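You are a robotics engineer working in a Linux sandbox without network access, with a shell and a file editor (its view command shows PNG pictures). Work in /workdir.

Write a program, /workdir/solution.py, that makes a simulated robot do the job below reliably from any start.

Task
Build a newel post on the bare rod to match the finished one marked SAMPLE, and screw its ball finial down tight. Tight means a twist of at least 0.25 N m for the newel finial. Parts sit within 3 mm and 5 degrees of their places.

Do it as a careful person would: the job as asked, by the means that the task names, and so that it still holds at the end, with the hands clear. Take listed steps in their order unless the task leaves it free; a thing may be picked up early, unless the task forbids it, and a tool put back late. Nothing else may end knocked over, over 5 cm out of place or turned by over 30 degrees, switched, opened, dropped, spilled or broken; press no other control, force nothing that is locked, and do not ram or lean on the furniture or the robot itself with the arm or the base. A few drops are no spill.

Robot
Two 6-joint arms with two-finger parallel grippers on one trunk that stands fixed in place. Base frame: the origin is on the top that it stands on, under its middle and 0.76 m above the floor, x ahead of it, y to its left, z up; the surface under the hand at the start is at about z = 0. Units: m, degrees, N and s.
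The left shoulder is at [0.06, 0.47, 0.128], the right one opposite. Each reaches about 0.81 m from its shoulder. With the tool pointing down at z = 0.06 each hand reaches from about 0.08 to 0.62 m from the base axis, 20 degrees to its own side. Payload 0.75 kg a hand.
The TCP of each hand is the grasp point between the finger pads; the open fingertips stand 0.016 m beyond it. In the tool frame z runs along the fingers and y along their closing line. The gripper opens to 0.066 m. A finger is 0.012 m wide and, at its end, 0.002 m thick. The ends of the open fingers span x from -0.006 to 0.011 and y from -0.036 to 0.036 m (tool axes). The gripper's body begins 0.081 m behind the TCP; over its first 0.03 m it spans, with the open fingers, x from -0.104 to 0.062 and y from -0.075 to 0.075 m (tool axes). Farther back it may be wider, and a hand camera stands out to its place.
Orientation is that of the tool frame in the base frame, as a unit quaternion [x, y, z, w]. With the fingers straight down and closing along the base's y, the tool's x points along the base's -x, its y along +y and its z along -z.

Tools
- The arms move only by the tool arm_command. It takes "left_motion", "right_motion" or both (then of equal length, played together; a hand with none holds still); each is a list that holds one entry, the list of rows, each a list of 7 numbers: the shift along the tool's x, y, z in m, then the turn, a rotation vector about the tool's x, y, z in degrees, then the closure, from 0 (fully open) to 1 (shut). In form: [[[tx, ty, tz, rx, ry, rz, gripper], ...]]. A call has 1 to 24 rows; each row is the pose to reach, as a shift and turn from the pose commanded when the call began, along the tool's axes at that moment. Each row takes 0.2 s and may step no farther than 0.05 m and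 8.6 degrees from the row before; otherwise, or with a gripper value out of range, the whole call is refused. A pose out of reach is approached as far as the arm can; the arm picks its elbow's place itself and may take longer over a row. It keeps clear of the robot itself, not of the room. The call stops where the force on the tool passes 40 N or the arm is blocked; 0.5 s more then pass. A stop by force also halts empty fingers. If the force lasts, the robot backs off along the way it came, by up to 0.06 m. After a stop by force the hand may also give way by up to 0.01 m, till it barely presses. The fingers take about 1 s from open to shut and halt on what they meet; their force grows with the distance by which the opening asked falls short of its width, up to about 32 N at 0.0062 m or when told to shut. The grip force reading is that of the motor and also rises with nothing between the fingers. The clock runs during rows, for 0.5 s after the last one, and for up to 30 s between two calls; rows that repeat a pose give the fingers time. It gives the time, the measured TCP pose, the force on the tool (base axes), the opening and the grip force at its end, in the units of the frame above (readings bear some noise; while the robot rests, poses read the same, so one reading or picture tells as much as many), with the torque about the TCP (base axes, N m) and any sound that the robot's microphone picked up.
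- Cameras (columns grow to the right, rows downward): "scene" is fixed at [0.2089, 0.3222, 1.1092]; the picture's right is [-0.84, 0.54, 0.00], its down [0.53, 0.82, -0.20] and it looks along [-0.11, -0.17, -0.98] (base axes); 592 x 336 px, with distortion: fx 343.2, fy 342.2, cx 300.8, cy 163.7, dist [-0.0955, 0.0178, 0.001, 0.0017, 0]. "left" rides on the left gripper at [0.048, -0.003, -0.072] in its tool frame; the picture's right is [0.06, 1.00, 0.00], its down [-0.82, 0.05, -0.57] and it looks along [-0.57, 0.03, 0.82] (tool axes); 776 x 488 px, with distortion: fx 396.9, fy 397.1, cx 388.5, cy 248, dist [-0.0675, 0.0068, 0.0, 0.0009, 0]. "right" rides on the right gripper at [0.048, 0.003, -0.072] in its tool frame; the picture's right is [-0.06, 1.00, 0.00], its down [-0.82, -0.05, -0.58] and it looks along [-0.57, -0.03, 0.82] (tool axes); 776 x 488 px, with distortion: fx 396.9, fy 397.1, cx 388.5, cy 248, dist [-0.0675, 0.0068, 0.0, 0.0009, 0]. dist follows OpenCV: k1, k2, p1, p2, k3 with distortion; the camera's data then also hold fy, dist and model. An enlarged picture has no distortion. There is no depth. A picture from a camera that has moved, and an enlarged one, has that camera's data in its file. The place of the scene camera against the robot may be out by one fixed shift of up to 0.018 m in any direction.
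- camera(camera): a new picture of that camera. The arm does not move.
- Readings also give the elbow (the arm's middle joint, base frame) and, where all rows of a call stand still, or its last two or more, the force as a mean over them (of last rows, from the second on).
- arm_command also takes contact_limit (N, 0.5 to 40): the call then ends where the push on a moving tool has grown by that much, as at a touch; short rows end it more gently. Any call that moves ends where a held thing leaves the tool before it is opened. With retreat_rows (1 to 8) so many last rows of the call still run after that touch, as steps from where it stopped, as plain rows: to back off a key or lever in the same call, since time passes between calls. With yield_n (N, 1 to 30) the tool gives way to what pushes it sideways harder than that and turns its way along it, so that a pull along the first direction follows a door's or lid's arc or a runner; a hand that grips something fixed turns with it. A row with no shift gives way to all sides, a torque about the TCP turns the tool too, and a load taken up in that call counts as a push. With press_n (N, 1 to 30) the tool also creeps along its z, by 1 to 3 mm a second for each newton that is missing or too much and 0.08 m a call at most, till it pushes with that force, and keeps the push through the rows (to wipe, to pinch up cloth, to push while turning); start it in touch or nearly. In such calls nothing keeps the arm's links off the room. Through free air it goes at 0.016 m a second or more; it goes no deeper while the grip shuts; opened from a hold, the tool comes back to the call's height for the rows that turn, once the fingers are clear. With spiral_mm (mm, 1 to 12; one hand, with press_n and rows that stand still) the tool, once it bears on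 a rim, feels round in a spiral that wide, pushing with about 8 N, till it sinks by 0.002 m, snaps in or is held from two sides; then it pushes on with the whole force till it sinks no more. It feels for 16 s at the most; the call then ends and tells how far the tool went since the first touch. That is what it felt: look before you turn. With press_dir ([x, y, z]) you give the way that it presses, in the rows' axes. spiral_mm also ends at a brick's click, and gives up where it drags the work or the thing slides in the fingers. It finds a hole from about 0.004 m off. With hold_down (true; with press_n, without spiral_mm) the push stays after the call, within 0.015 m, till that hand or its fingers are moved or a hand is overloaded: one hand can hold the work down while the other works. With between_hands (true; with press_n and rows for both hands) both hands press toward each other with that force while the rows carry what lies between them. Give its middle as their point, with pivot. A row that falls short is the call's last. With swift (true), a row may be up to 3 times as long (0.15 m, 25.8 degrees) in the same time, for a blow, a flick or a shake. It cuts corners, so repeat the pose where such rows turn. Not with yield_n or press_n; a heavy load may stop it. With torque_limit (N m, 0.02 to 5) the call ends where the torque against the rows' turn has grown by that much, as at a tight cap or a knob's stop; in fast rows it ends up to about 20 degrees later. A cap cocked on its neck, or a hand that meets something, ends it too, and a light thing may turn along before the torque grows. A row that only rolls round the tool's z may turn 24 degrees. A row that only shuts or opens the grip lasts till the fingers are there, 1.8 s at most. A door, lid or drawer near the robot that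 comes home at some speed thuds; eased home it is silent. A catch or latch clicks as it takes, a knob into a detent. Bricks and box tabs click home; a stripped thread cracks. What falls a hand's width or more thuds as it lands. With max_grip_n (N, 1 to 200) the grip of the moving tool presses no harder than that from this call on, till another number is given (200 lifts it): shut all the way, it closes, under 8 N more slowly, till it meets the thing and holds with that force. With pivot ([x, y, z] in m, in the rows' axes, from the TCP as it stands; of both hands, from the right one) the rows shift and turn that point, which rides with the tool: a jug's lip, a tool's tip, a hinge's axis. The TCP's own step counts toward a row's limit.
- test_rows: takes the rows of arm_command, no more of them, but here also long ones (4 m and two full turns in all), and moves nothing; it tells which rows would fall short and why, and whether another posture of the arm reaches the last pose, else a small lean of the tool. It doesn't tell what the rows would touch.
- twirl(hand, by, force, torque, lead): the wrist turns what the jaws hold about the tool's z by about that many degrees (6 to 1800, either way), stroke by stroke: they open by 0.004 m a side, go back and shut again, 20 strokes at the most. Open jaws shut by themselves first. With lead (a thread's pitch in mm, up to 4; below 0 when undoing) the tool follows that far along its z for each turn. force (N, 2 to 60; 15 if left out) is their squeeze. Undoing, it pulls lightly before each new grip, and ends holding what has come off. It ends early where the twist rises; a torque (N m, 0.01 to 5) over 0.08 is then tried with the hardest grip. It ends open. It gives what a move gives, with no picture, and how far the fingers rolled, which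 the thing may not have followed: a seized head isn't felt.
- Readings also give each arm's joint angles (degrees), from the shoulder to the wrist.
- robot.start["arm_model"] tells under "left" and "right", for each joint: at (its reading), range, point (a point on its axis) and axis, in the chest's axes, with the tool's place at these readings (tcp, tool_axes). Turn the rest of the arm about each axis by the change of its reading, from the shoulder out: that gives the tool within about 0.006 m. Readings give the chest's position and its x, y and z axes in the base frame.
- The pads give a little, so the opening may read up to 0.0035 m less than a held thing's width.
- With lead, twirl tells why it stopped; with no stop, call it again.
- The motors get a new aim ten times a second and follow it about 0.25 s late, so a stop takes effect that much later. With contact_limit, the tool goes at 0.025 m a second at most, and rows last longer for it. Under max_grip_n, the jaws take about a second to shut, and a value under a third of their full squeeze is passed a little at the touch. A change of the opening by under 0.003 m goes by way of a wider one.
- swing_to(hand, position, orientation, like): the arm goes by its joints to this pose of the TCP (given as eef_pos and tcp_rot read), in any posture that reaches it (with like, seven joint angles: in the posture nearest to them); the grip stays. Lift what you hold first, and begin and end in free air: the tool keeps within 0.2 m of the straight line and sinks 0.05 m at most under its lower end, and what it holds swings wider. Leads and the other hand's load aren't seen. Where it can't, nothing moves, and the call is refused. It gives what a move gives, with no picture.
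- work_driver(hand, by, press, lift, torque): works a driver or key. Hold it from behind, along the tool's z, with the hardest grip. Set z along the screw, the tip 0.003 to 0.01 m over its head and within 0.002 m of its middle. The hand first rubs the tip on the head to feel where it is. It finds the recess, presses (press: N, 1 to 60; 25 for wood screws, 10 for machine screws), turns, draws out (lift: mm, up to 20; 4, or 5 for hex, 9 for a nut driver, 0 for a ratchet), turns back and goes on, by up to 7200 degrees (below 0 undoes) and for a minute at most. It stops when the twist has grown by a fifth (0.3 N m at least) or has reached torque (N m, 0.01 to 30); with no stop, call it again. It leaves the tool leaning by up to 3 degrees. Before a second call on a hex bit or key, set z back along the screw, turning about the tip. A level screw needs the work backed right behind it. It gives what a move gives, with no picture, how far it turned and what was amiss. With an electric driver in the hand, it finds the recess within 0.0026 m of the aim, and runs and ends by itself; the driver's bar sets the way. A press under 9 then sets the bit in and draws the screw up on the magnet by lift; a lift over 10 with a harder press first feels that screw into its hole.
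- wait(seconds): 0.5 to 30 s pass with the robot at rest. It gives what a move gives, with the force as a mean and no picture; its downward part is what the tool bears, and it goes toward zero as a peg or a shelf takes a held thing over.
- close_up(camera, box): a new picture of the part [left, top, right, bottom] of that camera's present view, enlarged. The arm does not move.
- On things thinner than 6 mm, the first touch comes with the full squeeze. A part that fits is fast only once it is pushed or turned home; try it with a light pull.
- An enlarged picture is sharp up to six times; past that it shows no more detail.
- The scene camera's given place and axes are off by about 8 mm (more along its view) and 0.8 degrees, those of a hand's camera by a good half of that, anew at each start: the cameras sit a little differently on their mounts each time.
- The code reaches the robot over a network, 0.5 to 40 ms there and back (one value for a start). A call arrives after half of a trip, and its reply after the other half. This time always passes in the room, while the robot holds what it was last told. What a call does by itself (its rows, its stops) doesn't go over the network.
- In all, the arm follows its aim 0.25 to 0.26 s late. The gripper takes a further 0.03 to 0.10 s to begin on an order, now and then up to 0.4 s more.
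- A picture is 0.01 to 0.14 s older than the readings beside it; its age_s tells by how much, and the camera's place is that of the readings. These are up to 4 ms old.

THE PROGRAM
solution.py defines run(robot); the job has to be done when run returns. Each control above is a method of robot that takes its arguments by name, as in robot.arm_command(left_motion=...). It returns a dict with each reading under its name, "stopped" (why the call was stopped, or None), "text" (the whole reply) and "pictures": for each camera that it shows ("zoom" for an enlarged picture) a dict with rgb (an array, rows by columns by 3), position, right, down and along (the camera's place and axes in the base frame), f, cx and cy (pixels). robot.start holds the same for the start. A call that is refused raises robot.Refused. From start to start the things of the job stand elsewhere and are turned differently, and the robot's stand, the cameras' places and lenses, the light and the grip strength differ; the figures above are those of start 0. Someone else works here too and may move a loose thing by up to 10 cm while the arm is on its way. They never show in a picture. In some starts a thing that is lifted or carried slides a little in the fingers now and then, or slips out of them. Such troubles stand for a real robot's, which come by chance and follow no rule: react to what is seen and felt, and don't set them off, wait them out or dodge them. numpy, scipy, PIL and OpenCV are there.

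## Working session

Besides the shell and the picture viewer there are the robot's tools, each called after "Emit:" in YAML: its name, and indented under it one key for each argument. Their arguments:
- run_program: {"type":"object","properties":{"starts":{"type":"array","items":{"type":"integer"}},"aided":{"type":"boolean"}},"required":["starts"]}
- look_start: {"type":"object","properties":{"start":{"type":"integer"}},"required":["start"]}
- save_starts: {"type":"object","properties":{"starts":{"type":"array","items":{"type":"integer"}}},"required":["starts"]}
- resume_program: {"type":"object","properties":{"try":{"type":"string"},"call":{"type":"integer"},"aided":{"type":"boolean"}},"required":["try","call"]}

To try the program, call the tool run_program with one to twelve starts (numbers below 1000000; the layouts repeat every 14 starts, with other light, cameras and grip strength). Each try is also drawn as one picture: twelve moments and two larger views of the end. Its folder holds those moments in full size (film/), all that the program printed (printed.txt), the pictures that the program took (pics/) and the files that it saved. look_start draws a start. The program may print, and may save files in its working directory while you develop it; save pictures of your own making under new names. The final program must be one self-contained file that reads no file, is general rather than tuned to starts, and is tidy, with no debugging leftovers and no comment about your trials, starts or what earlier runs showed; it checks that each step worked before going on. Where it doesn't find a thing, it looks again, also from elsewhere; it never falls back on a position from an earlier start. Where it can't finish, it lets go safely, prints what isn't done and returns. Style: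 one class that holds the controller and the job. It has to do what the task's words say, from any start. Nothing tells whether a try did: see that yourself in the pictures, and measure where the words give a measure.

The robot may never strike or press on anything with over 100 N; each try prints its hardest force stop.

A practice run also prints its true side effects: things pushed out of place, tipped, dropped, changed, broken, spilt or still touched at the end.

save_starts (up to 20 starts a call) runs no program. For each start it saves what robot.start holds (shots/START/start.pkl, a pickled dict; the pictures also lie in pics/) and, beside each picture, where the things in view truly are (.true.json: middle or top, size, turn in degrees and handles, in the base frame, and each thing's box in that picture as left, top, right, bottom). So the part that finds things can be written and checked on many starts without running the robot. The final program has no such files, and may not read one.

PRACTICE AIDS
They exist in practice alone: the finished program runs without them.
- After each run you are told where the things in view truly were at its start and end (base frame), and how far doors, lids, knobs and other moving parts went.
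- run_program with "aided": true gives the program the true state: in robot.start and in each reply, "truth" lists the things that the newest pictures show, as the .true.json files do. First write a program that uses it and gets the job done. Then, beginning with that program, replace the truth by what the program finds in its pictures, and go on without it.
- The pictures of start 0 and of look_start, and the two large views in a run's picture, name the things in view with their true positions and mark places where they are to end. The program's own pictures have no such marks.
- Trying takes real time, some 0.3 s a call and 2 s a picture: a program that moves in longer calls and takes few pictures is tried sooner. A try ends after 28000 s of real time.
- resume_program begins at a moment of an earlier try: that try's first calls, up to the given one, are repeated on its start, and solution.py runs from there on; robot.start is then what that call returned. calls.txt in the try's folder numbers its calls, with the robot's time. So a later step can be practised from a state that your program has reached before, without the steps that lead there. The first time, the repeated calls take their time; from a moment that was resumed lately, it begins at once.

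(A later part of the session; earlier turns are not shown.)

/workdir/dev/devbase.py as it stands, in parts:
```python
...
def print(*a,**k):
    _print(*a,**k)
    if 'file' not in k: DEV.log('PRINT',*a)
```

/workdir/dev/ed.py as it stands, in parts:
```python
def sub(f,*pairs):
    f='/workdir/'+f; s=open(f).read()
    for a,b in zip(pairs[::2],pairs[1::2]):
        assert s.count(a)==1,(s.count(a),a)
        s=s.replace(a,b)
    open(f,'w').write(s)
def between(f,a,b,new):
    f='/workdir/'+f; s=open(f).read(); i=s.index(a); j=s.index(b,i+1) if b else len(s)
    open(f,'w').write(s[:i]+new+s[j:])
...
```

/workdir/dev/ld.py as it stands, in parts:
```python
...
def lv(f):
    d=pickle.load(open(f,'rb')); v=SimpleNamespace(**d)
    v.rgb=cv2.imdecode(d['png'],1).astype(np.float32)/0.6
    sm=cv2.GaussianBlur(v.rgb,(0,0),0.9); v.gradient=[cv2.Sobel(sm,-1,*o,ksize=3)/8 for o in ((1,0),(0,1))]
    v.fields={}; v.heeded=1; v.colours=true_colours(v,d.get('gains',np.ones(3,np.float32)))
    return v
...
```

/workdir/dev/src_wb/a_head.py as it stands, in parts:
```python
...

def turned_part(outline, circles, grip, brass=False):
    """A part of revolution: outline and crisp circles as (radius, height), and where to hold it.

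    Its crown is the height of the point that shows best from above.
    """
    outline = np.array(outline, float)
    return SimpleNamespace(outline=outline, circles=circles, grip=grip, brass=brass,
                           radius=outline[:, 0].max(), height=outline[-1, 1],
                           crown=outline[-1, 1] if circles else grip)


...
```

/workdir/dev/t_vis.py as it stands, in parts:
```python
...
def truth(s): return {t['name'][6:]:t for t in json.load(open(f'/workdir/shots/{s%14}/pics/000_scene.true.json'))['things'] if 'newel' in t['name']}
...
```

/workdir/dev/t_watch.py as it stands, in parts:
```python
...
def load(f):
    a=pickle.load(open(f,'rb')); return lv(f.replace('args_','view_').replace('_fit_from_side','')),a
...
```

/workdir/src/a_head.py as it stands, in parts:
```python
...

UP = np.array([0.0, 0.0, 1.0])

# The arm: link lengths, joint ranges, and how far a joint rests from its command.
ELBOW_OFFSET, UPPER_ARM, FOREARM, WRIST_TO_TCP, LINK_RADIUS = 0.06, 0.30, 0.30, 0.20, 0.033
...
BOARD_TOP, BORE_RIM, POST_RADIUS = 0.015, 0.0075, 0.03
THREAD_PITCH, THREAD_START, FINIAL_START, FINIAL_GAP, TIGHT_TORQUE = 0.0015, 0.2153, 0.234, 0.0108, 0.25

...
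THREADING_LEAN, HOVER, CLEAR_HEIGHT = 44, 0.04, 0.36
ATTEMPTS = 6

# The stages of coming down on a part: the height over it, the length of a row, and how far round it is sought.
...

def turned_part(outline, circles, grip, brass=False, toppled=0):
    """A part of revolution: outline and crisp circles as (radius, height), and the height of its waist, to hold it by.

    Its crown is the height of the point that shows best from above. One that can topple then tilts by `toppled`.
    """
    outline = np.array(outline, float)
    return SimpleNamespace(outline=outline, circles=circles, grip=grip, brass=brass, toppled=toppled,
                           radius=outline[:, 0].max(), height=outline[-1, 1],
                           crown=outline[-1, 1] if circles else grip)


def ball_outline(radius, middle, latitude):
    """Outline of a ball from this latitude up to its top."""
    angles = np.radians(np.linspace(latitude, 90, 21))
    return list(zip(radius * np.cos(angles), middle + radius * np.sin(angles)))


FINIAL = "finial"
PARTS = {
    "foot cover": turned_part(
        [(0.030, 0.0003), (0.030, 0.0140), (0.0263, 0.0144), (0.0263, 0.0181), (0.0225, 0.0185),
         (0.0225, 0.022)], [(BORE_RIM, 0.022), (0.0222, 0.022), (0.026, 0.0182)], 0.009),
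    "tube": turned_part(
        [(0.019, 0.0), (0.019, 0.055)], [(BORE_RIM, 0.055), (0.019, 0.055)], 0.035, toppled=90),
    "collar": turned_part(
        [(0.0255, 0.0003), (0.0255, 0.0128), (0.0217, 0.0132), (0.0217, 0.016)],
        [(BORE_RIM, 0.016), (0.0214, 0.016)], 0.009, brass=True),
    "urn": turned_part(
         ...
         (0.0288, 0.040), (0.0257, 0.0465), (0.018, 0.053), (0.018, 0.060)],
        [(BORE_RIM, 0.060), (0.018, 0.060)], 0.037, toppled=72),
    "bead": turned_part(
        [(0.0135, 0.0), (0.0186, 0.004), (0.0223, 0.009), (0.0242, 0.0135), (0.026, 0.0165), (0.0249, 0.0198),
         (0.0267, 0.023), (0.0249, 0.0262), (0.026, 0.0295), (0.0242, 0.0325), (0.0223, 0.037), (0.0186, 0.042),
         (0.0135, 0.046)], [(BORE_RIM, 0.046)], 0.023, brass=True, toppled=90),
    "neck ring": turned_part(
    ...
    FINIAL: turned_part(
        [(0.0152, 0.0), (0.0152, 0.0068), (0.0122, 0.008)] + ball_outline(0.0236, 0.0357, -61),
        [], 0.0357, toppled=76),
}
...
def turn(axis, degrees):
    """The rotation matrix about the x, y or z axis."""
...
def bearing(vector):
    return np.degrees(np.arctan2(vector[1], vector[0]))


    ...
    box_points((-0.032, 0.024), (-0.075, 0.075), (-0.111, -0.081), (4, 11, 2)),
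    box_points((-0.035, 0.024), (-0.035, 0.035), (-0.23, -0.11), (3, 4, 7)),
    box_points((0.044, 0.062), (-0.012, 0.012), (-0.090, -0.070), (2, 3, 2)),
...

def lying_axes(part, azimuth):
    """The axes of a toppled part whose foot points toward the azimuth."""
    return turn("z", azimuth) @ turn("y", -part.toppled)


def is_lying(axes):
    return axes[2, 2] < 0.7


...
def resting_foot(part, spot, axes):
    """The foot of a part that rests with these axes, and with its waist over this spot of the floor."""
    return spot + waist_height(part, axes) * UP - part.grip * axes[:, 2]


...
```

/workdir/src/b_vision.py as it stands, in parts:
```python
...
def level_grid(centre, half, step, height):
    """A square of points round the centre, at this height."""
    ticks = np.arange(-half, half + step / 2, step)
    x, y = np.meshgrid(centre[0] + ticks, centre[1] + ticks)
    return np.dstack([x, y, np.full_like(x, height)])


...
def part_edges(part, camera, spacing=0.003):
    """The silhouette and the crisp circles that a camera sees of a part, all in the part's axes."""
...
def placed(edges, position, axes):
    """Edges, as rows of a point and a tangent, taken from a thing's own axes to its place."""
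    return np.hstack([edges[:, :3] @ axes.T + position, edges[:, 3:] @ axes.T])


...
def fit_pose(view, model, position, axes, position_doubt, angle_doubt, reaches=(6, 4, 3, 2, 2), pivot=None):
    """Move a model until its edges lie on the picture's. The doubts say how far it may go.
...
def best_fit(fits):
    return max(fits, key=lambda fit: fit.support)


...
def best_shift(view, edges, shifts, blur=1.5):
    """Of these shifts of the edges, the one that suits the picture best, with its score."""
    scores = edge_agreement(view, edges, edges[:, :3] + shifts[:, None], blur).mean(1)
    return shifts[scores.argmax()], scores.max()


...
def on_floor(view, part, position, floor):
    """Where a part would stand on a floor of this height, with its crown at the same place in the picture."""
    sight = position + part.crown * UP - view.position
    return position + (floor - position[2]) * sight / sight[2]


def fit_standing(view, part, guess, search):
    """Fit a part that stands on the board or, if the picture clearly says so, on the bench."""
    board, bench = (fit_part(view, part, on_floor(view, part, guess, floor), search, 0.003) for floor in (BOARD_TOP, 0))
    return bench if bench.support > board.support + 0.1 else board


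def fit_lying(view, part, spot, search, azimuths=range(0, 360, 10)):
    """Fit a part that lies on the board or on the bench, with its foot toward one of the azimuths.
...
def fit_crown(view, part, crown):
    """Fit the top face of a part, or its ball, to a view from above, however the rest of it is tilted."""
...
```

```bash
cd /workdir && cat dev/t_lie.py && cat dev/devbase.py && cat dev/e13.py dev/e15.py dev/e16.py && cat dev/ld.py | head -60
```

```text
exec(open('/workdir/dev/ld.py').read())
import time
ims=[]
for d in sys.argv[1:]:
  for f in sorted(glob.glob(f'/workdir/runs/{d}/args_*fit_standing.pkl')):
    part,place,search=pickle.load(open(f,'rb')); v=lv(f.replace('args_','view_').replace('_fit_standing',''))
    name=next(n for n,p in PARTS.items() if p.height==part.height and p.radius==part.radius); part=PARTS[name]
    if name not in v.truth or v.truth[name]['tilt']<30: continue
    t=time.time(); fit=fit_lying(v,part,place,search); 
    print(f.split('/')[-1][5:8],name,search,fit.position*1000,'az %.0f tilt %.0f sup %.2f'%(bearing(-fit.axes[:,2]),np.degrees(np.arccos(fit.axes[2,2])),fit.support),v.truth[name]['centre'],'%.1fs'%(time.time()-t))
    im=bgr(v); draw(im,v,placed(fit.edges,resting_foot(part,fit.position,fit.axes),fit.axes),fit); c=project(v,fit.position+.02*UP).astype(int).clip(130,[646,358]); ims.append(im[c[1]-130:c[1]+130,c[0]-130:c[0]+130])
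tile(ims[:24],6)

import pickle, time, inspect, traceback, os
np.set_printoptions(precision=1,suppress=True,linewidth=200)
def who(): return '>'.join(f.function for f in inspect.stack(0)[::-1] if f.function in STEPS)
STEPS=('find_rod approach draw_plate_out find_posts calibrate read_sample survey watch_post sight_tip pick bring_over_rod thread lower sweep regrip run_down wring reach_ball free_hand is_fitted height_on_rod watch_held pivot_held travel settle rise set_jaws tighten centre_on_ball stroke park').split()
class Dev(NewelBuilder):
    def __init__(s,robot,state=None):
        global DEV; DEV=s; s.n=0; s.jf=open('joints.log','w'); s.lf=open('dev.log','w'); s.tr={}; s.t0=time.time()
        if state is None: super().__init__(robot)
        else:
            s.__dict__.update(state); s.robot=robot; robot.start={**robot.start,'pictures':s.start0['pictures'],'arm_model':s.start0['arm_model']}
            for a in s.arms: a.backdrop=getattr(a,'backdrop',None)
        s.upd(robot.start)
    def checkpoint(s,tag):
        d={k:v for k,v in vars(s).items() if k not in ('jf','lf','robot','t0','last')}; d['start0']=getattr(s,'start0',s.robot.start)
        d['readings']={k:v for k,v in s.readings.items() if k!='pictures'}
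        pickle.dump(d,open('state_%03d_%s.pkl'%(s.n,tag.replace(' ','_')),'wb'))
    def upd(s,r):
        for t in r.get('truth') or []:
            if t['name'].startswith('newel'):
                n=t['name'][6:]; old=s.tr.get(n); s.tr[n]=t
                if old and (np.linalg.norm(np.subtract(old['centre'],t['centre']))>.0025 or abs(old['tilt']-t['tilt'])>2) and not any(a.held and a.held.name==n for a in s.arms): s.log('MOVED',n,old['centre'],'->',t['centre'],'tilt',t['tilt'],'yaw',t['yaw'])
    def log(s,*a): print(s.n,*a,file=s.lf,flush=True)
    def call(s,control,**k):
        try: r=super().call(control,**k)
        finally: s.n+=1
        s.upd(r); s.last=r
        if 'left_eef_pos' in r and control not in ('camera','close_up'):
            h=k.get('hand') or ('right' if 'right_motion' in k else 'left')
            a=s.arms[h=='right']; p,R=s.pose(a)
            extra=[l for l in r['text'].split('\n') if not l.startswith(('t:','left_','right_','chest','left joints','right joints'))]
            s.log(who(),h[0],'t',r['t'],'p',p*1000,'az %.0f lean %.1f'%tool_angles(R),'F',r[h+'_contact_force'],'Mz',r[h+'_moment'][2],'w %.1f'%(1000*r[h+'_gripper_width']),r[h+'_finger_force'],{x:y for x,y in k.items() if x not in ('left_motion','right_motion','position','orientation','like','hand')} or '',' | '.join(extra))
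        return r
    def send(s,arm,poses,**o):
        q0=s.joints(arm); r=super().send(arm,poses,**o); c=inverse_kinematics(arm,*arm.command)
        if c is not None: print(s.n,arm.hand[0],s.readings['t'],int(bool(r)),len(poses),*np.round(np.r_[q0,c,s.joints(arm)],3),file=s.jf,flush=True)
        return r
    def calibrated(s,arm,picture):
        v=super().calibrated(arm,picture); d={k:x for k,x in vars(v).items() if k not in ('gradient','rgb','fields','colours')}; d['gains']=arm.gains
        d['png']=cv2.imencode('.png',np.clip(v.rgb*0.6,0,255).astype(np.uint8))[1]; d['truth']=dict(s.tr); d['stack']=list(s.stack); d['hand']=arm.hand; d['tool']=s.pose(arm)
        s.vn='%03d_%s'%(s.n,who().replace('>','-')); pickle.dump(d,open('view_%s.pkl'%s.vn,'wb')); return v
    def show(s,*names):
        s.call('camera',camera='scene')
        s.log('TRUTH',*[(n,s.tr[n]['centre'],s.tr[n]['tilt'],s.tr[n]['yaw']) for n in names if n in s.tr])
    def watch_held(s,arm,*a,**k):
        t0=arm.post.tip.copy(); f0,a0=s.held_pose(arm); r=super().watch_held(arm,*a,**k); f,A=s.held_pose(arm); n=arm.held.name
        tr=''
        if n in s.tr and 'foot plate' in s.tr: tr=(np.r_[s.tr[n]['centre'][:2],s.tr[n]['foot_top_z'][0]]-np.r_[s.tr['foot plate']['centre'][:2],ROD_TOP])*1000,s.tr[n]['tilt']
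        s.log('WATCH',r,'corr',(f-f0)*1000,'tip',(arm.post.tip-t0)*1000,to_rotvec(A@a0.T),'foot-tip',(f-arm.post.tip)*1000,'tilt %.1f'%np.degrees(np.arccos(A[2,2])),'true',tr); return r
    def put_on(s,name):
        s.checkpoint(name); s.log('=====',name,'real %.0f'%(time.time()-s.t0)); super().put_on(name)
    def tighten(s,f):
        s.checkpoint('tighten'); s.log('===== tighten real %.0f'%(time.time()-s.t0)); return super().tighten(f)
    def plan_strokes(s,f):
        p=super().plan_strokes(f); s.log('STROKES',p.arm.hand,p.lean,p.first,p.last,p.way_in); return p
    def see_ball(s,arm,search):
        super().see_ball(arm,search); s.log('BALL',s.loose[FINIAL]*1000,[(s.tr[n]['yaw'],s.tr[n]['foot_top_z'][0]) for n in (FINIAL,'foot plate')])
    def twist(s,p):
        t=super().twist(p); s.log('TWIST %.2f'%t); return t
    def height_on_rod(s,w,name):
        h=super().height_on_rod(w,name); s.log('HEIGHT',name,h and round(h*1000,1)); return h
    def calibrate_joints(s,*a):
        r=super().calibrate_joints(*a); s.log('CAL',r,[(arm.offsets,arm.mount_twist,arm.mount*1000) for arm in s.arms],s.rod*1000); return r
    def plan_grip(s,arm,name,f):
        t,az=super().plan_grip(arm,name,f); s.log('PLAN',name,'rod az %.0f'%az,'grip %.0f %.0f'%tool_angles(t),'room %.1f'%(1000*s.room(arm,s.grip_pose(name,s.loose[name],t),s.opening_for(name),name))); return t,az
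    def survey(s,name):
        r=super().survey(name); s.log('LOOSE',{n:(np.round(p*1000).astype(int).tolist(),int(1000*np.linalg.norm(p[:2]-s.tr[n]['centre'][:2])) if n in s.tr else '') for n,p in s.loose.items()}); return r

def traced(name,fmt):
    f=globals()[name]
    def g(*a):
        r=f(*a); DEV.log(name,fmt(r,a))
        pickle.dump([x for x in a[1:]],open('args_%s_%s.pkl'%(DEV.vn,name),'wb'))
        return r
    globals()[name]=g
traced('fit_standing',lambda f,a:'%s %.2f col %.1f'%(f.position*1000,f.support,colour_match(a[0],a[1],f.position)))
if 0: traced('fit_part',lambda f,a:'%s %.2f col %.1f'%(f.position*1000,f.support,colour_match(a[0],a[1],f.position)))
traced('fit_post',lambda f,a:'%s tip %s yaw %.1f %.2f rod %.2f plate %.2f'%(f.position*1000,f.tip*1000,bearing(f.axes[:,0]),f.support,f.rod_support,f.plate_support))
traced('fit_crown',lambda f,a:'%s %.2f'%((f.position-a[2])*1000,f.support))
traced('fit_tip',lambda f,a:'%s %.2f'%((f.position-a[1])*1000,f.support))
traced('fit_from_side',lambda f,a:'%s %s %.2f col %.1f'%((f.position-a[2])*1000,to_rotvec(f.axes@a[3].T),f.support,colour_match(a[0],a[1],f.position)))
traced('fit_sample',lambda f,a:'%s %.2f'%(f[0]==list(PARTS) or f[0],f[1]))
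traced('find_plates',lambda r,a:[(f.position*1000,round(f.support,2)) for f in r])
traced('find_label',lambda r,a:r)
_print=print
def print(*a,**k):
    _print(*a,**k)
    if 'file' not in k: DEV.log('PRINT',*a)
def run(robot):
    d=Dev(robot)
    try: d.run()
    except Exception as e: print('CRASH',repr(e)); d.log(traceback.format_exc())
    d.checkpoint('end'); d.show(*PARTS,'foot plate'); print('real %.0f'%(time.time()-d.t0))
def run(robot):
    d=Dev(robot,pickle.load(open('/workdir/runs/021_start1/state_398_end.pkl','rb')))
    try:
        d.loose[FINIAL]=d.rod+(ROD_TOP-.003)*UP
        for arm in d.arms[:1]: d.park(arm)
        arm,lean,first,last=d.plan_strokes(); d.log('STROKES',arm.hand,lean,first,last)
        w=d.other(arm); d.watch_post(w,w.side*50); d.log('GAP',d.height_on_rod(w,FINIAL))
        d.loose[FINIAL]=arm.post.tip-.003*UP
        d.go_to_first(arm,(d.turning_pose(az,lean+more,.06) for more in (0,10,20,30) for az in range(first,last,-20)),.012)
        az=tool_angles(d.pose(arm)[1])[0]; az=last+(az-last+5)%360-5
        for back,search in ((.06,.02),(.03,.006),(.012,.004),(0,.003)):
            if back<.06: d.move(arm,*d.turning_pose(az,lean,back),.008)
            d.loose[FINIAL]=d.centre_on_ball(arm,search); d.log('BALL',d.loose[FINIAL]*1000)
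        seen=[]
        for to in (last,last+90,last+180,first):
            d.sweep(arm,lean,az,to,24,swift=True); az=to
            seen.append(d.centre_on_ball(arm,.003)); d.log('BALL',az,seen[-1]*1000)
        d.loose[FINIAL]=(seen[0]+seen[2])/2
        d.checkpoint('centred')
        for k in range(9):
            d.settle(arm,*d.turning_pose(first,lean))
            d.set_jaws(arm,0,8)
            st=d.sweep(arm,lean,first,last,24 if k%2 else 8,THREAD_PITCH,free=False,torque_limit=.15,**({'swift':True} if k%2 else {}))
            az=tool_angles(d.pose(arm)[1])[0]; az=last+(az-last+5)%360-5
            d.log(d.last['text'].split('chest axes')[1][-300:] if st else '')
            d.set_jaws(arm,.06); d.show(FINIAL,'foot plate')
            d.loose[FINIAL]=d.loose[FINIAL]-THREAD_PITCH*(first-az)/360*UP
            d.log('GAP',d.height_on_rod(w,FINIAL),'az',az)
            if st: break
            d.sweep(arm,lean,az,first,24,swift=True)
    except RuntimeError as e: print('FAILED',e); d.log(traceback.format_exc())
    d.checkpoint('end'); d.show(FINIAL,'foot plate'); print('real %.0f'%(time.time()-d.t0))
def run(robot):
    d=Dev(robot,pickle.load(open('/workdir/runs/022_start1/state_487_end.pkl','rb')))
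    d.n=477; d.readings=robot.start; arm=d.arms[1]; w=d.arms[0]
    c=[l.split() for l in open('/workdir/runs/022_start1/joints.log') if l.startswith('475 ')][0]
    arm.command=forward_kinematics(arm,np.array(c[11:17],float))
    def rep(tag):
        d.call('close_up',camera='left',box=[200,50,570,440]); 
        d.log(tag,'az %.1f'%tool_angles(d.pose(arm)[1])[0],'lag6 %.2f'%(inverse_kinematics(arm,*arm.command)-d.joints(arm))[5],'M',d.readings['right_moment'],[d.tr[n]['yaw'] for n in (FINIAL,'neck ring','foot plate')],d.tr[FINIAL]['foot_top_z'])
    try:
        d.sweep(arm,0,-240,60,24,swift=True)
        d.set_jaws(arm,0)
        az=60; rep('R')
        for k in range(70):
            m=-d.reading(arm,'moment')[2]
            step=10 if k<6 and m<.12 else 4 if m<.12 else 2
            d.sweep(arm,0,az,az-step,1.,free=False); az-=step; rep('R')
            if m>1.0: break
        d.set_jaws(arm,.06); rep('R')
    except RuntimeError as e: print('FAILED',e); d.log(traceback.format_exc())
    print('real %.0f'%(time.time()-d.t0))
import sys,glob,pickle
exec(open('/workdir/src/a_head.py').read()+open('/workdir/src/b_vision.py').read())
np.set_printoptions(precision=1,suppress=True,linewidth=170)
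def lv(f):
    d=pickle.load(open(f,'rb')); v=SimpleNamespace(**d)
    v.rgb=cv2.imdecode(d['png'],1).astype(np.float32)/0.6
    sm=cv2.GaussianBlur(v.rgb,(0,0),0.9); v.gradient=[cv2.Sobel(sm,-1,*o,ksize=3)/8 for o in ((1,0),(0,1))]
    v.fields={}; v.heeded=1; v.colours=true_colours(v,d.get('gains',np.ones(3,np.float32)))
    return v
def bgr(v,S=1): return cv2.resize(np.clip(v.rgb[:,:,::-1]*.9,0,255).astype(np.uint8),None,fx=S,fy=S,interpolation=cv2.INTER_CUBIC)
def draw(im,view,edges,fit=None,S=1):
    u=project(view,edges[:,:3])
    for i,a in enumerate(u):
        c=(0,255,0) if fit is None or len(fit.confirmed)!=len(u) or fit.confirmed[i] else ((0,0,255) if fit.visible[i] else (255,0,0))
        cv2.circle(im,(int((a[0]+.5)*S),int((a[1]+.5)*S)),1,c,-1)
def tile(ims,cols,out='/workdir/v.png'):
    H=max(i.shape[0] for i in ims);W=max(i.shape[1] for i in ims); R=-(-len(ims)//cols)
    M=np.zeros((R*H,cols*W,3),np.uint8)
    for k,i in enumerate(ims): M[k//cols*H:k//cols*H+i.shape[0],k%cols*W:k%cols*W+i.shape[1]]=i
    cv2.imwrite(out,M)
```

```bash
cd /workdir && ls runs | sed 's/_start.*//' | sort | uniq -c | tail -20 | tr '\n' ' '; ls runs/046_start1060 | head -40 | tr '\n' ' '; ls runs/046_start1060 | wc -l; grep -n "finial" runs/046_start1060/dev.log | cut -c1-170 | head -40
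```

```text
      1 019       2 020       1 021       1 022       1 023       2 024       2 025       4 026      12 027      12 028      12 029       5 030      12 031      12 032      12 033       4 034      12 035      12 036      12 037      12 046 args_004_find_posts_find_label.pkl args_004_find_posts_find_plates.pkl args_006_find_posts_find_label.pkl args_006_find_posts_find_plates.pkl args_009_calibrate_fit_post.pkl args_011_calibrate_fit_post.pkl args_015_calibrate_fit_post.pkl args_017_calibrate_fit_post.pkl args_019_calibrate_fit_post.pkl args_023_calibrate_fit_post.pkl args_026_read_sample_find_plates.pkl args_026_read_sample_fit_sample.pkl args_032_watch_post_fit_post.pkl args_033__fit_tip.pkl args_035_sight_tip_fit_post.pkl args_039_pick-approach_fit_standing.pkl args_041_pick-approach_fit_standing.pkl args_043_pick-approach_fit_standing.pkl args_045_pick-approach_fit_standing.pkl args_052_bring_over_rod_fit_post.pkl args_054_bring_over_rod-watch_held-watch_held_fit_crown.pkl args_055_bring_over_rod-watch_held-watch_held_fit_from_side.pkl args_055_bring_over_rod-watch_held-watch_held_fit_tip.pkl args_057_thread-watch_held-watch_held_fit_crown.pkl args_058_thread-watch_held-watch_held_fit_from_side.pkl args_058_thread-watch_held-watch_held_fit_tip.pkl args_063_thread-watch_held-watch_held_fit_crown.pkl args_064_thread-watch_held-watch_held_fit_from_side.pkl args_080_is_fitted-watch_post_fit_post.pkl args_081_is_fitted-height_on_rod-height_on_rod_fit_from_side.pkl args_085_watch_post_fit_post.pkl args_086__fit_tip.pkl args_088_sight_tip_fit_post.pkl args_091_pick-approach_fit_standing.pkl args_093_pick-approach_fit_standing.pkl args_095_pick-approach_fit_standing.pkl args_097_pick-approach_fit_standing.pkl args_103_bring_over_rod_fit_post.pkl args_105_bring_over_rod-watch_held-watch_held_fit_crown.pkl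 args_106_bring_over_rod-watch_held-watch_held_fit_from_side.pkl 403
34:30 LOOSE {'foot cover': ([97, 135, 15], 3), 'tube': ([157, 302, 15], 4), 'collar': ([27, 293, 15], 4), 'urn': ([162, 217, 15], 4), 'bead': ([79, 232, 15], 4), 'neck ri
94:83 LOOSE {'tube': ([157, 302, 15], 4), 'collar': ([27, 293, 15], 4), 'urn': ([162, 217, 15], 4), 'bead': ([79, 232, 15], 4), 'neck ring': ([21, 173, 15], 5), 'finial':
148:130 LOOSE {'collar': ([27, 293, 15], 4), 'urn': ([162, 217, 15], 4), 'bead': ([79, 232, 15], 4), 'neck ring': ([21, 173, 15], 5), 'finial': ([177, 133, 15], 4)}
204:179 LOOSE {'urn': ([162, 217, 15], 4), 'bead': ([79, 232, 15], 4), 'neck ring': ([21, 173, 15], 5), 'finial': ([177, 133, 15], 4)}
227:201 LOOSE {'bead': ([79, 232, 15], 4), 'neck ring': ([21, 173, 15], 5), 'finial': ([177, 133, 15], 4), 'urn': ([149, 221, 15], 4)}
281:247 LOOSE {'bead': ([79, 232, 15], 4), 'neck ring': ([21, 173, 15], 5), 'finial': ([177, 133, 15], 4)}
329:288 LOOSE {'neck ring': ([21, 173, 15], 5), 'finial': ([177, 133, 15], 4)}
375:327 ===== finial real 714
377:329 LOOSE {'finial': ([177, 133, 15], 4)}
378:329 PLAN finial rod az -135 grip -110 44 room 36.5
396:347 PRINT Setback: the finial slipped out of the fingers.
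397:348 MOVED finial [0.074, 0.204, 0.041] -> [0.061, 0.212, 0.037] tilt 76 yaw -112.0
402:353 LOOSE {'finial': ([74, 208, 15], 13)}
403:353 PLAN finial rod az -135 grip -135 44 room 21.6
418:368 MOVED finial [0.061, 0.211, 0.037] -> [0.059, 0.209, 0.037] tilt 75 yaw -106.0
420:368 PRINT Setback: the hand met something on its way down to the finial.
422:370 MOVED finial [0.059, 0.209, 0.037] -> [0.069, 0.222, 0.037] tilt 76 yaw -117.0
427:376 LOOSE {'finial': ([80, 224, 15], 11)}
428:376 PLAN finial rod az -135 grip -155 44 room 36.5
441:389 MOVED finial [0.069, 0.222, 0.037] -> [0.062, 0.212, 0.037] tilt 76 yaw -112.0
444:390 PRINT Setback: the finial isn't where it was.
448:394 LOOSE {'finial': ([72, 211, 15], 9)}
449:394 PLAN finial rod az -135 grip -155 44 room 36.5
464:409 MOVED finial [0.062, 0.212, 0.037] -> [0.059, 0.209, 0.037] tilt 75 yaw -106.0
470:413 LOOSE {'finial': ([70, 211, 3], 9)}
471:413 PLAN finial rod az -135 grip -175 44 room 24.8
515:451 HEIGHT finial None
520:454 HEIGHT finial None
525:457 HEIGHT finial None
536:473 LOOSE {'finial': ([64, -62, 15], 19)}
537:473 PLAN finial rod az 134 grip 100 35 room 13.8
550:485 PRINT Setback: the finial isn't where it was.
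553:487 PRINT Giving up: the finial couldn't be put on the rod. Not done: finial.
557:491 TRUTH ('foot cover', [0.145, -0.024, 0.021], 0, 142.0) ('tube', [0.145, -0.025, 0.06], 0, -92.0) ('collar', [0.145, -0.025, 0.095], 0, 119.0) ('urn', [0.145, -0.0
```

```bash
cd /workdir && sed -n 388,470p runs/046_start1060/dev.log | cut -c1-150 | grep -v "fit_post\|fit_tip\|travel\|LOOSE"; python3 - <<'E'
exec(open('/workdir/dev/ld.py').read())
for d in ('046_start1060','046_start1117'):
  last=None
  for f in sorted(glob.glob(f'/workdir/runs/{d}/view_*.pkl')):
    t=pickle.load(open(f,'rb'))['truth'].get('finial')
    if t and t['tilt']>20 and (t['centre'],t['yaw'])!=last: print(f.split('view_')[1][:14],t['centre'],t['yaw'],t['tilt'],end=' | '); last=(t['centre'],t['yaw'])
  print()
E
```

```text
339 fit_standing [176.7 131.8  16.2] 0.89 col 1.0
340 pick>approach l t 496.6 p [178.9 137.7  76.9] az -110 lean 44.3 F [1.2, -0.3, 5.2] Mz -0.26 w 65.7 0.1 {'contact_limit': 20} 
341 fit_standing [176.7 131.8  15.4] 0.91 col 1.0
342 pick>approach l t 498.8 p [178.5 138.8  56.4] az -110 lean 44.4 F [1.1, -0.9, 5.6] Mz -0.22 w 65.7 0.1 {'contact_limit': 20} 
343 fit_standing [176.2 131.5  15.3] 0.93 col 1.0
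344 pick>approach>settle l t 500.0 p [179.5 137.9  55.9] az -110 lean 44.0 F [-4.7, 8.2, 2.8] Mz -0.24 w 65.7 0.1  
345 pick>set_jaws l t 501.8 p [179.9 136.8  56.2] az -110 lean 43.9 F [-6.9, 7.3, 1.4] Mz 0.21 w 45.1 32.6 {'max_grip_n': 200} 
347 pick>rise l t 504.6 p [180.4 139.3 196.9] az -110 lean 43.7 F [-0.3, -2.7, -6.7] Mz 0.17 w 0.3 25.6  heard: thud
347 PRINT Setback: the finial slipped out of the fingers.
348 MOVED finial [0.074, 0.204, 0.041] -> [0.061, 0.212, 0.037] tilt 76 yaw -112.0
348 free_hand>set_jaws l t 506.8 p [180.9 139.3 198.3] az -110 lean 43.8 F [-0.7, -2.6, -6.2] Mz 0.24 w 66.0 0.1 {'max_grip_n': 200} 
349 free_hand>rise l t 508.1 p [183.4 141.8 270.3] az -109 lean 43.8 F [-0.3, -2.0, -7.0] Mz 0.19 w 66.0 0.0  
353 PLAN finial rod az -135 grip -135 44 room 21.6
360 pick>approach l t 523.4 p [ 79.2 213.1 152.7] az -135 lean 43.8 F [0.6, 1.0, 6.2] Mz -0.18 w 66.0 0.1  
361 fit_standing [ 68.6 211.5   2.8] 0.71 col 1.0
362 pick>approach l t 526.7 p [ 76.5 217.3  99.4] az -135 lean 44.1 F [0.8, 0.4, 6.2] Mz -0.16 w 66.0 0.1 {'contact_limit': 20} 
363 fit_standing [ 68.5 211.2   4.3] 0.69 col 1.0
364 pick>approach l t 528.8 p [ 73.3 216.5  76.3] az -135 lean 44.5 F [2.2, 0.6, 7.3] Mz -0.25 w 66.0 0.1 {'contact_limit': 20} 
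365 fit_standing [ 68.6 211.1   4.3] 0.81 col 1.0
366 pick>approach l t 531.5 p [ 74.  214.9  58.7] az -134 lean 45.1 F [-3.2, 0.1, 14.4] Mz 0.14 w 65.8 0.0 {'contact_limit': 20} 
367 fit_standing [ 69.  209.6   3.9] 0.95 col 1.0
368 MOVED finial [0.061, 0.211, 0.037] -> [0.059, 0.209, 0.037] tilt 75 yaw -106.0
368 pick>approach l t 533.4 p [ 74.8 206.9  57.9] az -133 lean 46.5 F [0.6, -0.2, 31.9] Mz -0.21 w 62.6 0.0 {'contact_limit': 20} 
368 PRINT Setback: the hand met something on its way down to the finial.
369 free_hand>set_jaws l t 535.0 p [ 74.4 206.1  58.4] az -132 lean 46.6 F [-2.2, 1.0, 1.2] Mz 0.16 w 66.1 0.0 {'max_grip_n': 200} left hand out of re
370 MOVED finial [0.059, 0.209, 0.037] -> [0.069, 0.222, 0.037] tilt 76 yaw -117.0
370 free_hand>rise l t 537.8 p [ 73.3 223.1 254.1] az -132 lean 46.1 F [1.8, -2.5, -6.3] Mz 0.17 w 66.1 0.0  
376 PLAN finial rod az -135 grip -155 44 room 36.5
383 pick>approach l t 558.1 p [ 91.6 222.2 151.6] az -155 lean 43.9 F [1.6, 0.6, 5.4] Mz -0.18 w 63.0 0.0  
384 fit_standing [ 78.1 221.3   4.1] 0.76 col 1.0
385 pick>approach l t 561.2 p [ 88.6 219.   98.4] az -155 lean 44.4 F [0.6, -0.6, 5.8] Mz -0.21 w 63.0 0.1 {'contact_limit': 20} 
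386 fit_standing [ 78.2 221.1   4.7] 0.74 col 1.0
387 pick>approach l t 563.2 p [ 89.1 218.3  75.1] az -155 lean 44.1 F [1.1, -0.6, 6.0] Mz -0.21 w 63.0 0.1 {'contact_limit': 20} 
388 fit_standing [ 77.9 221.    4.1] 0.74 col 1.0
389 MOVED finial [0.069, 0.222, 0.037] -> [0.062, 0.212, 0.037] tilt 76 yaw -112.0
389 pick>approach l t 565.4 p [ 89.1 217.7  55.3] az -155 lean 44.3 F [1.7, -1.2, 6.3] Mz -0.22 w 63.0 0.0 {'contact_limit': 20} 
390 fit_standing [ 77.6 218.1  17.1] 0.38 col 1.0
390 PRINT Setback: the finial isn't where it was.
391 free_hand>set_jaws l t 567.2 p [ 88.7 218.   54.3] az -155 lean 44.3 F [0.2, -1.2, 3.6] Mz -0.04 w 66.0 0.0 {'max_grip_n': 200} 
392 free_hand>rise l t 570.0 p [ 83.7 231.4 273.7] az -154 lean 43.1 F [0.3, -2.1, -7.5] Mz 0.17 w 66.0 0.2  
394 PLAN finial rod az -135 grip -155 44 room 36.5
401 pick>approach l t 584.4 p [ 81.8 208.2 149.1] az -155 lean 44.1 F [0.8, -0.4, 4.8] Mz -0.21 w 62.8 0.0  
402 fit_standing [ 70.4 210.    3.7] 0.83 col 1.0
403 pick>approach l t 587.4 p [ 81.8 209.  101.3] az -155 lean 44.5 F [1.2, -0.8, 5.9] Mz -0.2 w 62.8 0.1 {'contact_limit': 20} 
404 fit_standing [ 70.1 210.1   4.5] 0.78 col 1.0
405 pick>approach l t 589.5 p [ 81.3 207.4  75.2] az -155 lean 44.4 F [-0.7, 0.9, 5.3] Mz -0.08 w 62.8 0.2 {'contact_limit': 20} 
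406 fit_standing [ 69.8 210.    3.8] 0.82 col 1.0
407 pick>approach l t 591.8 p [ 79.7 208.4  54.4] az -155 lean 44.6 F [-2.5, 1.8, 4.7] Mz 0.07 w 62.8 0.0 {'contact_limit': 20} 
408 fit_standing [ 70.3 210.8   3.3] 0.76 col 1.0
409 MOVED finial [0.062, 0.212, 0.037] -> [0.059, 0.209, 0.037] tilt 75 yaw -106.0
409 pick>approach l t 593.7 p [ 78.7 207.1  50.8] az -154 lean 45.0 F [0.5, 3.0, -1.4] Mz -0.03 w 62.8 0.0 {'contact_limit': 20} stopped in row 4 (lef
409 PRINT Setback: the left arm was stopped: stopped in row 4 (left hand): the force on the tool changed by as much as was asked; the commanded pose n
410 free_hand>set_jaws l t 595.1 p [ 78.3 208.4  50.1] az -155 lean 44.7 F [-3.0, 3.7, -2.6] Mz 0.1 w 66.1 0.1 {'max_grip_n': 200} 
411 free_hand>rise l t 597.8 p [ 73.8 212.6 289.2] az -155 lean 42.3 F [0.1, -2.1, -6.6] Mz 0.19 w 66.1 0.0  
351_survey-sur [0.061, 0.212, 0.037] -112.0 76 | 367_pick-appro [0.061, 0.211, 0.037] -111.0 76 | 372_survey-sur [0.069, 0.222, 0.037] -117.0 76 | 390_pick-appro [0.062, 0.212, 0.037] -112.0 76 | 408_pick-appro [0.062, 0.212, 0.037] -113.0 76 | 413_survey-sur [0.061, 0.211, 0.037] -109.0 76 | 430_pick.pkl [0.061, 0.212, 0.037] -109.0 76 | 433_bring_over [0.137, -0.029, 0.307] -69.0 77 | 435_bring_over [0.139, -0.027, 0.288] -69.0 77 | 438_thread-wat [0.139, -0.024, 0.286] -63.0 72 | 444_thread-wat [0.141, -0.025, 0.261] -63.0 72 | 450_is_fitted- [0.053, -0.045, 0.023] 157.0 85 | 461_survey-sur [0.053, -0.046, 0.023] 157.0 85 | 
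333_survey-sur [0.024, 0.144, 0.037] -99.0 76 | 351_pick-appro [0.023, 0.14, 0.037] -91.0 76 | 354_pick.pkl [0.024, 0.135, 0.038] -74.0 76 | 357_bring_over [0.144, -0.036, 0.303] -83.0 76 | 359_bring_over [0.14, -0.035, 0.29] -84.0 76 | 362_thread-wat [0.139, -0.033, 0.279] -84.0 76 | 367_thread-wat [0.14, -0.033, 0.263] -84.0 76 | 373_is_fitted- [0.19, -0.441, 0.022] -148.0 76 | 432_is_fitted- [0.19, -0.441, 0.022] -149.0 77 | 
```

```bash
cd /workdir && cat dev/ed.py && python3 - <<'E'
exec(open('/workdir/dev/ed.py').read())
between(B,"def fit_lying(","def fit_crown(",'''def fit_lying(view, part, spot, search, azimuths):
    """Fit a part that lies on the board or on the bench, with its foot toward one of the azimuths.

    The result's `position` is the spot under its waist, and it has a support for the foot alone.
    """
    pixel = np.linalg.norm(spot - view.position) / view.focal[0]
    shifts, guesses = level_grid([0, 0], search, 3 * pixel, 0).reshape(-1, 3), []
    for floor, azimuth in itertools.product((BOARD_TOP, 0), azimuths):
        axes = lying_axes(part, azimuth)
        foot = resting_foot(part, on_floor(view, part, spot, floor), axes)
        shift, score = best_shift(view, placed(part_edges(part, (view.position - foot) @ axes), foot, axes), shifts, 2.5)
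        guesses.append((score, foot + shift, axes))
    fit = best_fit(fit_pose(view, lambda camera: part_edges(part, camera, 0.002), foot, axes, 0.003, (3, 3, 5),
                            (6, 4, 3, 2), part.grip * UP)
                   for _, foot, axes in sorted(guesses, key=lambda guess: -guess[0])[:4])
    at_foot = fit.edges[:, 2] < 0.014
    fit.foot_support = fit.confirmed[at_foot].sum() / max(fit.visible[at_foot].sum(), 0.6 * at_foot.sum(), 1)
    fit.position = fit.position - resting_foot(part, np.zeros(3), fit.axes)
    return fit


''')
E
sed -n 294,318p src/b_vision.py | head -30
cat > dev/t_lie2.py <<'E'
exec(open('/workdir/dev/ld.py').read())
import time
from multiprocessing import Pool
def one(f):
    part,place,search=pickle.load(open(f,'rb'))
    if abs(part.height-PARTS[FINIAL].height)>1e-4 or part.circles or search<.02: return None
    v=lv(f.replace('args_','view_').replace('_fit_standing','')); part=PARTS[FINIAL]
    st=fit_standing(v,part,place,search)
    fit=fit_lying(v,part,st.position,0.004,range(0,360,10))
    return f[14:35],v.truth[FINIAL]['tilt'],round(st.support,2),round(fit.support,2),round(fit.foot_support,2),round(bearing(-fit.axes[:,2])),round(np.degrees(np.arccos(fit.axes[2,2])))
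fs=[f for r in sys.argv[1:] for f in sorted(glob.glob(f'/workdir/runs/{r}*/args_*fit_standing.pkl'))]
R=[r for r in Pool(2).map(one,fs,8) if r]
for r in R:
    if r[1]>30: print(r)
N=sorted([r for r in R if r[1]<=30],key=lambda r:-r[4]); print(len(N)); [print(r) for r in N[:10]]
print(np.percentile([r[4] for r in N],[10,50,90])*100)
E
time OMP_NUM_THREADS=1 python3 dev/t_lie2.py 03 046
```

```text
def sub(f,*pairs):
    f='/workdir/'+f; s=open(f).read()
    for a,b in zip(pairs[::2],pairs[1::2]):
        assert s.count(a)==1,(s.count(a),a)
        s=s.replace(a,b)
    open(f,'w').write(s)
def between(f,a,b,new):
    f='/workdir/'+f; s=open(f).read(); i=s.index(a); j=s.index(b,i+1) if b else len(s)
    open(f,'w').write(s[:i]+new+s[j:])
A,B,C,D='src/a_head.py','src/b_vision.py','src/c_ctrl.py','src/d_job.py'


def fit_lying(view, part, spot, search, azimuths):
    """Fit a part that lies on the board or on the bench, with its foot toward one of the azimuths.

    The result's `position` is the spot under its waist, and it has a support for the foot alone.
    """
    pixel = np.linalg.norm(spot - view.position) / view.focal[0]
    shifts, guesses = level_grid([0, 0], search, 3 * pixel, 0).reshape(-1, 3), []
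    for floor, azimuth in itertools.product((BOARD_TOP, 0), azimuths):
        axes = lying_axes(part, azimuth)
        foot = resting_foot(part, on_floor(view, part, spot, floor), axes)
        shift, score = best_shift(view, placed(part_edges(part, (view.position - foot) @ axes), foot, axes), shifts, 2.5)
        guesses.append((score, foot + shift, axes))
    fit = best_fit(fit_pose(view, lambda camera: part_edges(part, camera, 0.002), foot, axes, 0.003, (3, 3, 5),
                            (6, 4, 3, 2), part.grip * UP)
                   for _, foot, axes in sorted(guesses, key=lambda guess: -guess[0])[:4])
    at_foot = fit.edges[:, 2] < 0.014
    fit.foot_support = fit.confirmed[at_foot].sum() / max(fit.visible[at_foot].sum(), 0.6 * at_foot.sum(), 1)
    fit.position = fit.position - resting_foot(part, np.zeros(3), fit.axes)
    return fit


def fit_crown(view, part, crown):
    """Fit the top face of a part, or its ball, to a view from above, however the rest of it is tilted."""
('046_start1060/args_36', 76, np.float64(0.71), np.float64(0.7), np.float64(0.82), 141, 74)
('046_start1060/args_38', 76, np.float64(0.78), np.float64(0.72), np.float64(0.79), 148, 72)
('046_start1060/args_40', 76, np.float64(0.83), np.float64(0.77), np.float64(0.77), 140, 72)
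('046_start1060/args_42', 76, np.float64(0.75), np.float64(0.76), np.float64(0.72), 145, 73)
('046_start1060/args_48', 84, np.float64(0.62), np.float64(0.75), np.float64(0.71), 70, 77)
('046_start1117/args_34', 76, np.float64(0.85), np.float64(0.84), np.float64(0.78), 165, 72)
69
('046_start1124/args_32', 0, np.float64(0.88), np.float64(0.6), np.float64(0.55), 53, 77)
('032_start214/args_316', 0, np.float64(0.87), np.float64(0.6), np.float64(0.5), 47, 77)
('031_start206/args_375', 0, np.float64(0.87), np.float64(0.58), np.float64(0.43), -51, 74)
('031_start201/args_394', 0, np.float64(0.94), np.float64(0.63), np.float64(0.42), -151, 80)
('031_start203/args_312', 0, np.float64(0.94), np.float64(0.62), np.float64(0.42), -12, 74)
('032_start213/args_310', 0, np.float64(0.9), np.float64(0.61), np.float64(0.42), -7, 75)
('035_start223/args_362', 0, np.float64(0.87), np.float64(0.54), np.float64(0.42), 44, 76)
('035_start224/args_320', 0, np.float64(0.94), np.float64(0.61), np.float64(0.42), -19, 77)
('046_start1130/args_31', 0, np.float64(0.94), np.float64(0.55), np.float64(0.42), -52, 75)
('030_start101/args_370', 0, np.float64(1.0), np.float64(0.66), np.float64(0.41), -11, 77)
[25.6 33.  42. ]
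real	0m42.515s
user	1m19.537s
sys	0m2.700s
```

```bash
cd /workdir && python3 - <<'E'
exec(open('/workdir/dev/ed.py').read())
sub(A,'UP = np.array([0.0, 0.0, 1.0])\n','UP = np.array([0.0, 0.0, 1.0])\nUPRIGHT = np.eye(3)\n',
'''def turned_part(outline, circles, grip, brass=False, toppled=0):''','''def turned_part(outline, circles, grip, brass=False):''',
''' One that can topple then tilts by `toppled`.''','',
'''brass=brass, toppled=toppled,
''','''brass=brass,
''',
', 0.035, toppled=90)',', 0.035)',', 0.037, toppled=72)',', 0.037)','brass=True, toppled=90)','brass=True)',
'''ball_outline(0.0236, 0.0357, -61),
        [], 0.0357, toppled=76),''','''ball_outline(0.0236, 0.0357, -61), [], 0.0357),''',
'''def lying_axes(part, azimuth):
    """The axes of a toppled part whose foot points toward the azimuth."""
    return turn("z", azimuth) @ turn("y", -part.toppled)


def is_lying(axes):
    return axes[2, 2] < 0.7
''','''def lying_axes(azimuth):
    """The axes of the finial where it has toppled and its foot points toward the azimuth."""
    return turn("z", azimuth) @ turn("y", -TOPPLED_TILT)
''',
'ATTEMPTS = 6\n','ATTEMPTS = 8\n',
'''THREAD_PITCH, THREAD_START,''','''TOPPLED_TILT = 76
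THREAD_PITCH, THREAD_START,''')
E
grep -n "TOPPLED_TILT" -B6 -A3 src/a_head.py | head -30; grep -n "ATTEMPTS" src/*.py; grep -n "np.eye(3)" src/*.py | wc -l; diff <(cat dev/src_wb/a_head.py) src/a_head.py
```

```text
44-                           [-0.0027, 0.0002, 0.016], [-0.0096, 0.0019, -0.006]])
45-
46-# The foot plate with its rod, and the board that the parts wait on.
47-PLATE_HALF, PLATE_TOP, FIRST_SEAT, BOLT_OFFSET, BOLT_RADIUS = 0.07, 0.008, 0.010, 0.0542, 0.0054
48-ROD_RADIUS, ROD_TIP_RADIUS, ROD_TOP = 0.005, 0.004, 0.237
49-BOARD_TOP, BORE_RIM, POST_RADIUS = 0.015, 0.0075, 0.03
50:TOPPLED_TILT = 76
51-THREAD_PITCH, THREAD_START, FINIAL_START, FINIAL_GAP, TIGHT_TORQUE = 0.0015, 0.2153, 0.234, 0.0108, 0.25
52-
53-# The lean of the fingers that lets the rod pass the gripper, how high over the rod a part arrives,
--
271-    outside = np.hypot(np.maximum(sideways, 0), np.maximum(above, 0))
272-    return (outside + np.minimum(np.maximum(sideways, above), 0) - rounding).min()
273-
274-
275-def lying_axes(azimuth):
276-    """The axes of the finial where it has toppled and its foot points toward the azimuth."""
277:    return turn("z", azimuth) @ turn("y", -TOPPLED_TILT)
278-
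279-
280-def waist_height(part, axes):
src/a_head.py:56:ATTEMPTS = 8
src/d_job.py:469:        for _ in range(ATTEMPTS):
src/d_job.py:623:        for _ in range(ATTEMPTS):
src/d_job.py:638:        for _ in range(ATTEMPTS):
15
18a19
> UPRIGHT = np.eye(3)
48a50
> TOPPLED_TILT = 76
54c56
< ATTEMPTS = 6
---
> ATTEMPTS = 8
78c80
<     """A part of revolution: outline and crisp circles as (radius, height), and where to hold it.
---
>     """A part of revolution: outline and crisp circles as (radius, height), and the height of its waist, to hold it by.
116,117c118
<         [(0.0152, 0.0), (0.0152, 0.0068), (0.0122, 0.008)] + ball_outline(0.0236, 0.0357, -61),
<         [], 0.0357),
---
>         [(0.0152, 0.0), (0.0152, 0.0068), (0.0122, 0.008)] + ball_outline(0.0236, 0.0357, -61), [], 0.0357),
271a273,287
> 
> 
> def lying_axes(azimuth):
>     """The axes of the finial where it has toppled and its foot points toward the azimuth."""
>     return turn("z", azimuth) @ turn("y", -TOPPLED_TILT)
> 
> 
> def waist_height(part, axes):
>     """The height of a part's waist over the floor that it rests on with these axes."""
>     return ((part.outline - [0, part.grip]) @ [np.hypot(*axes[:2, 2]), -axes[2, 2]]).max()
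> 
> 
> def resting_foot(part, spot, axes):
>     """The foot of a part that rests with these axes, and with its waist over this spot of the floor."""
>     return spot + waist_height(part, axes) * UP - part.grip * axes[:, 2]
```

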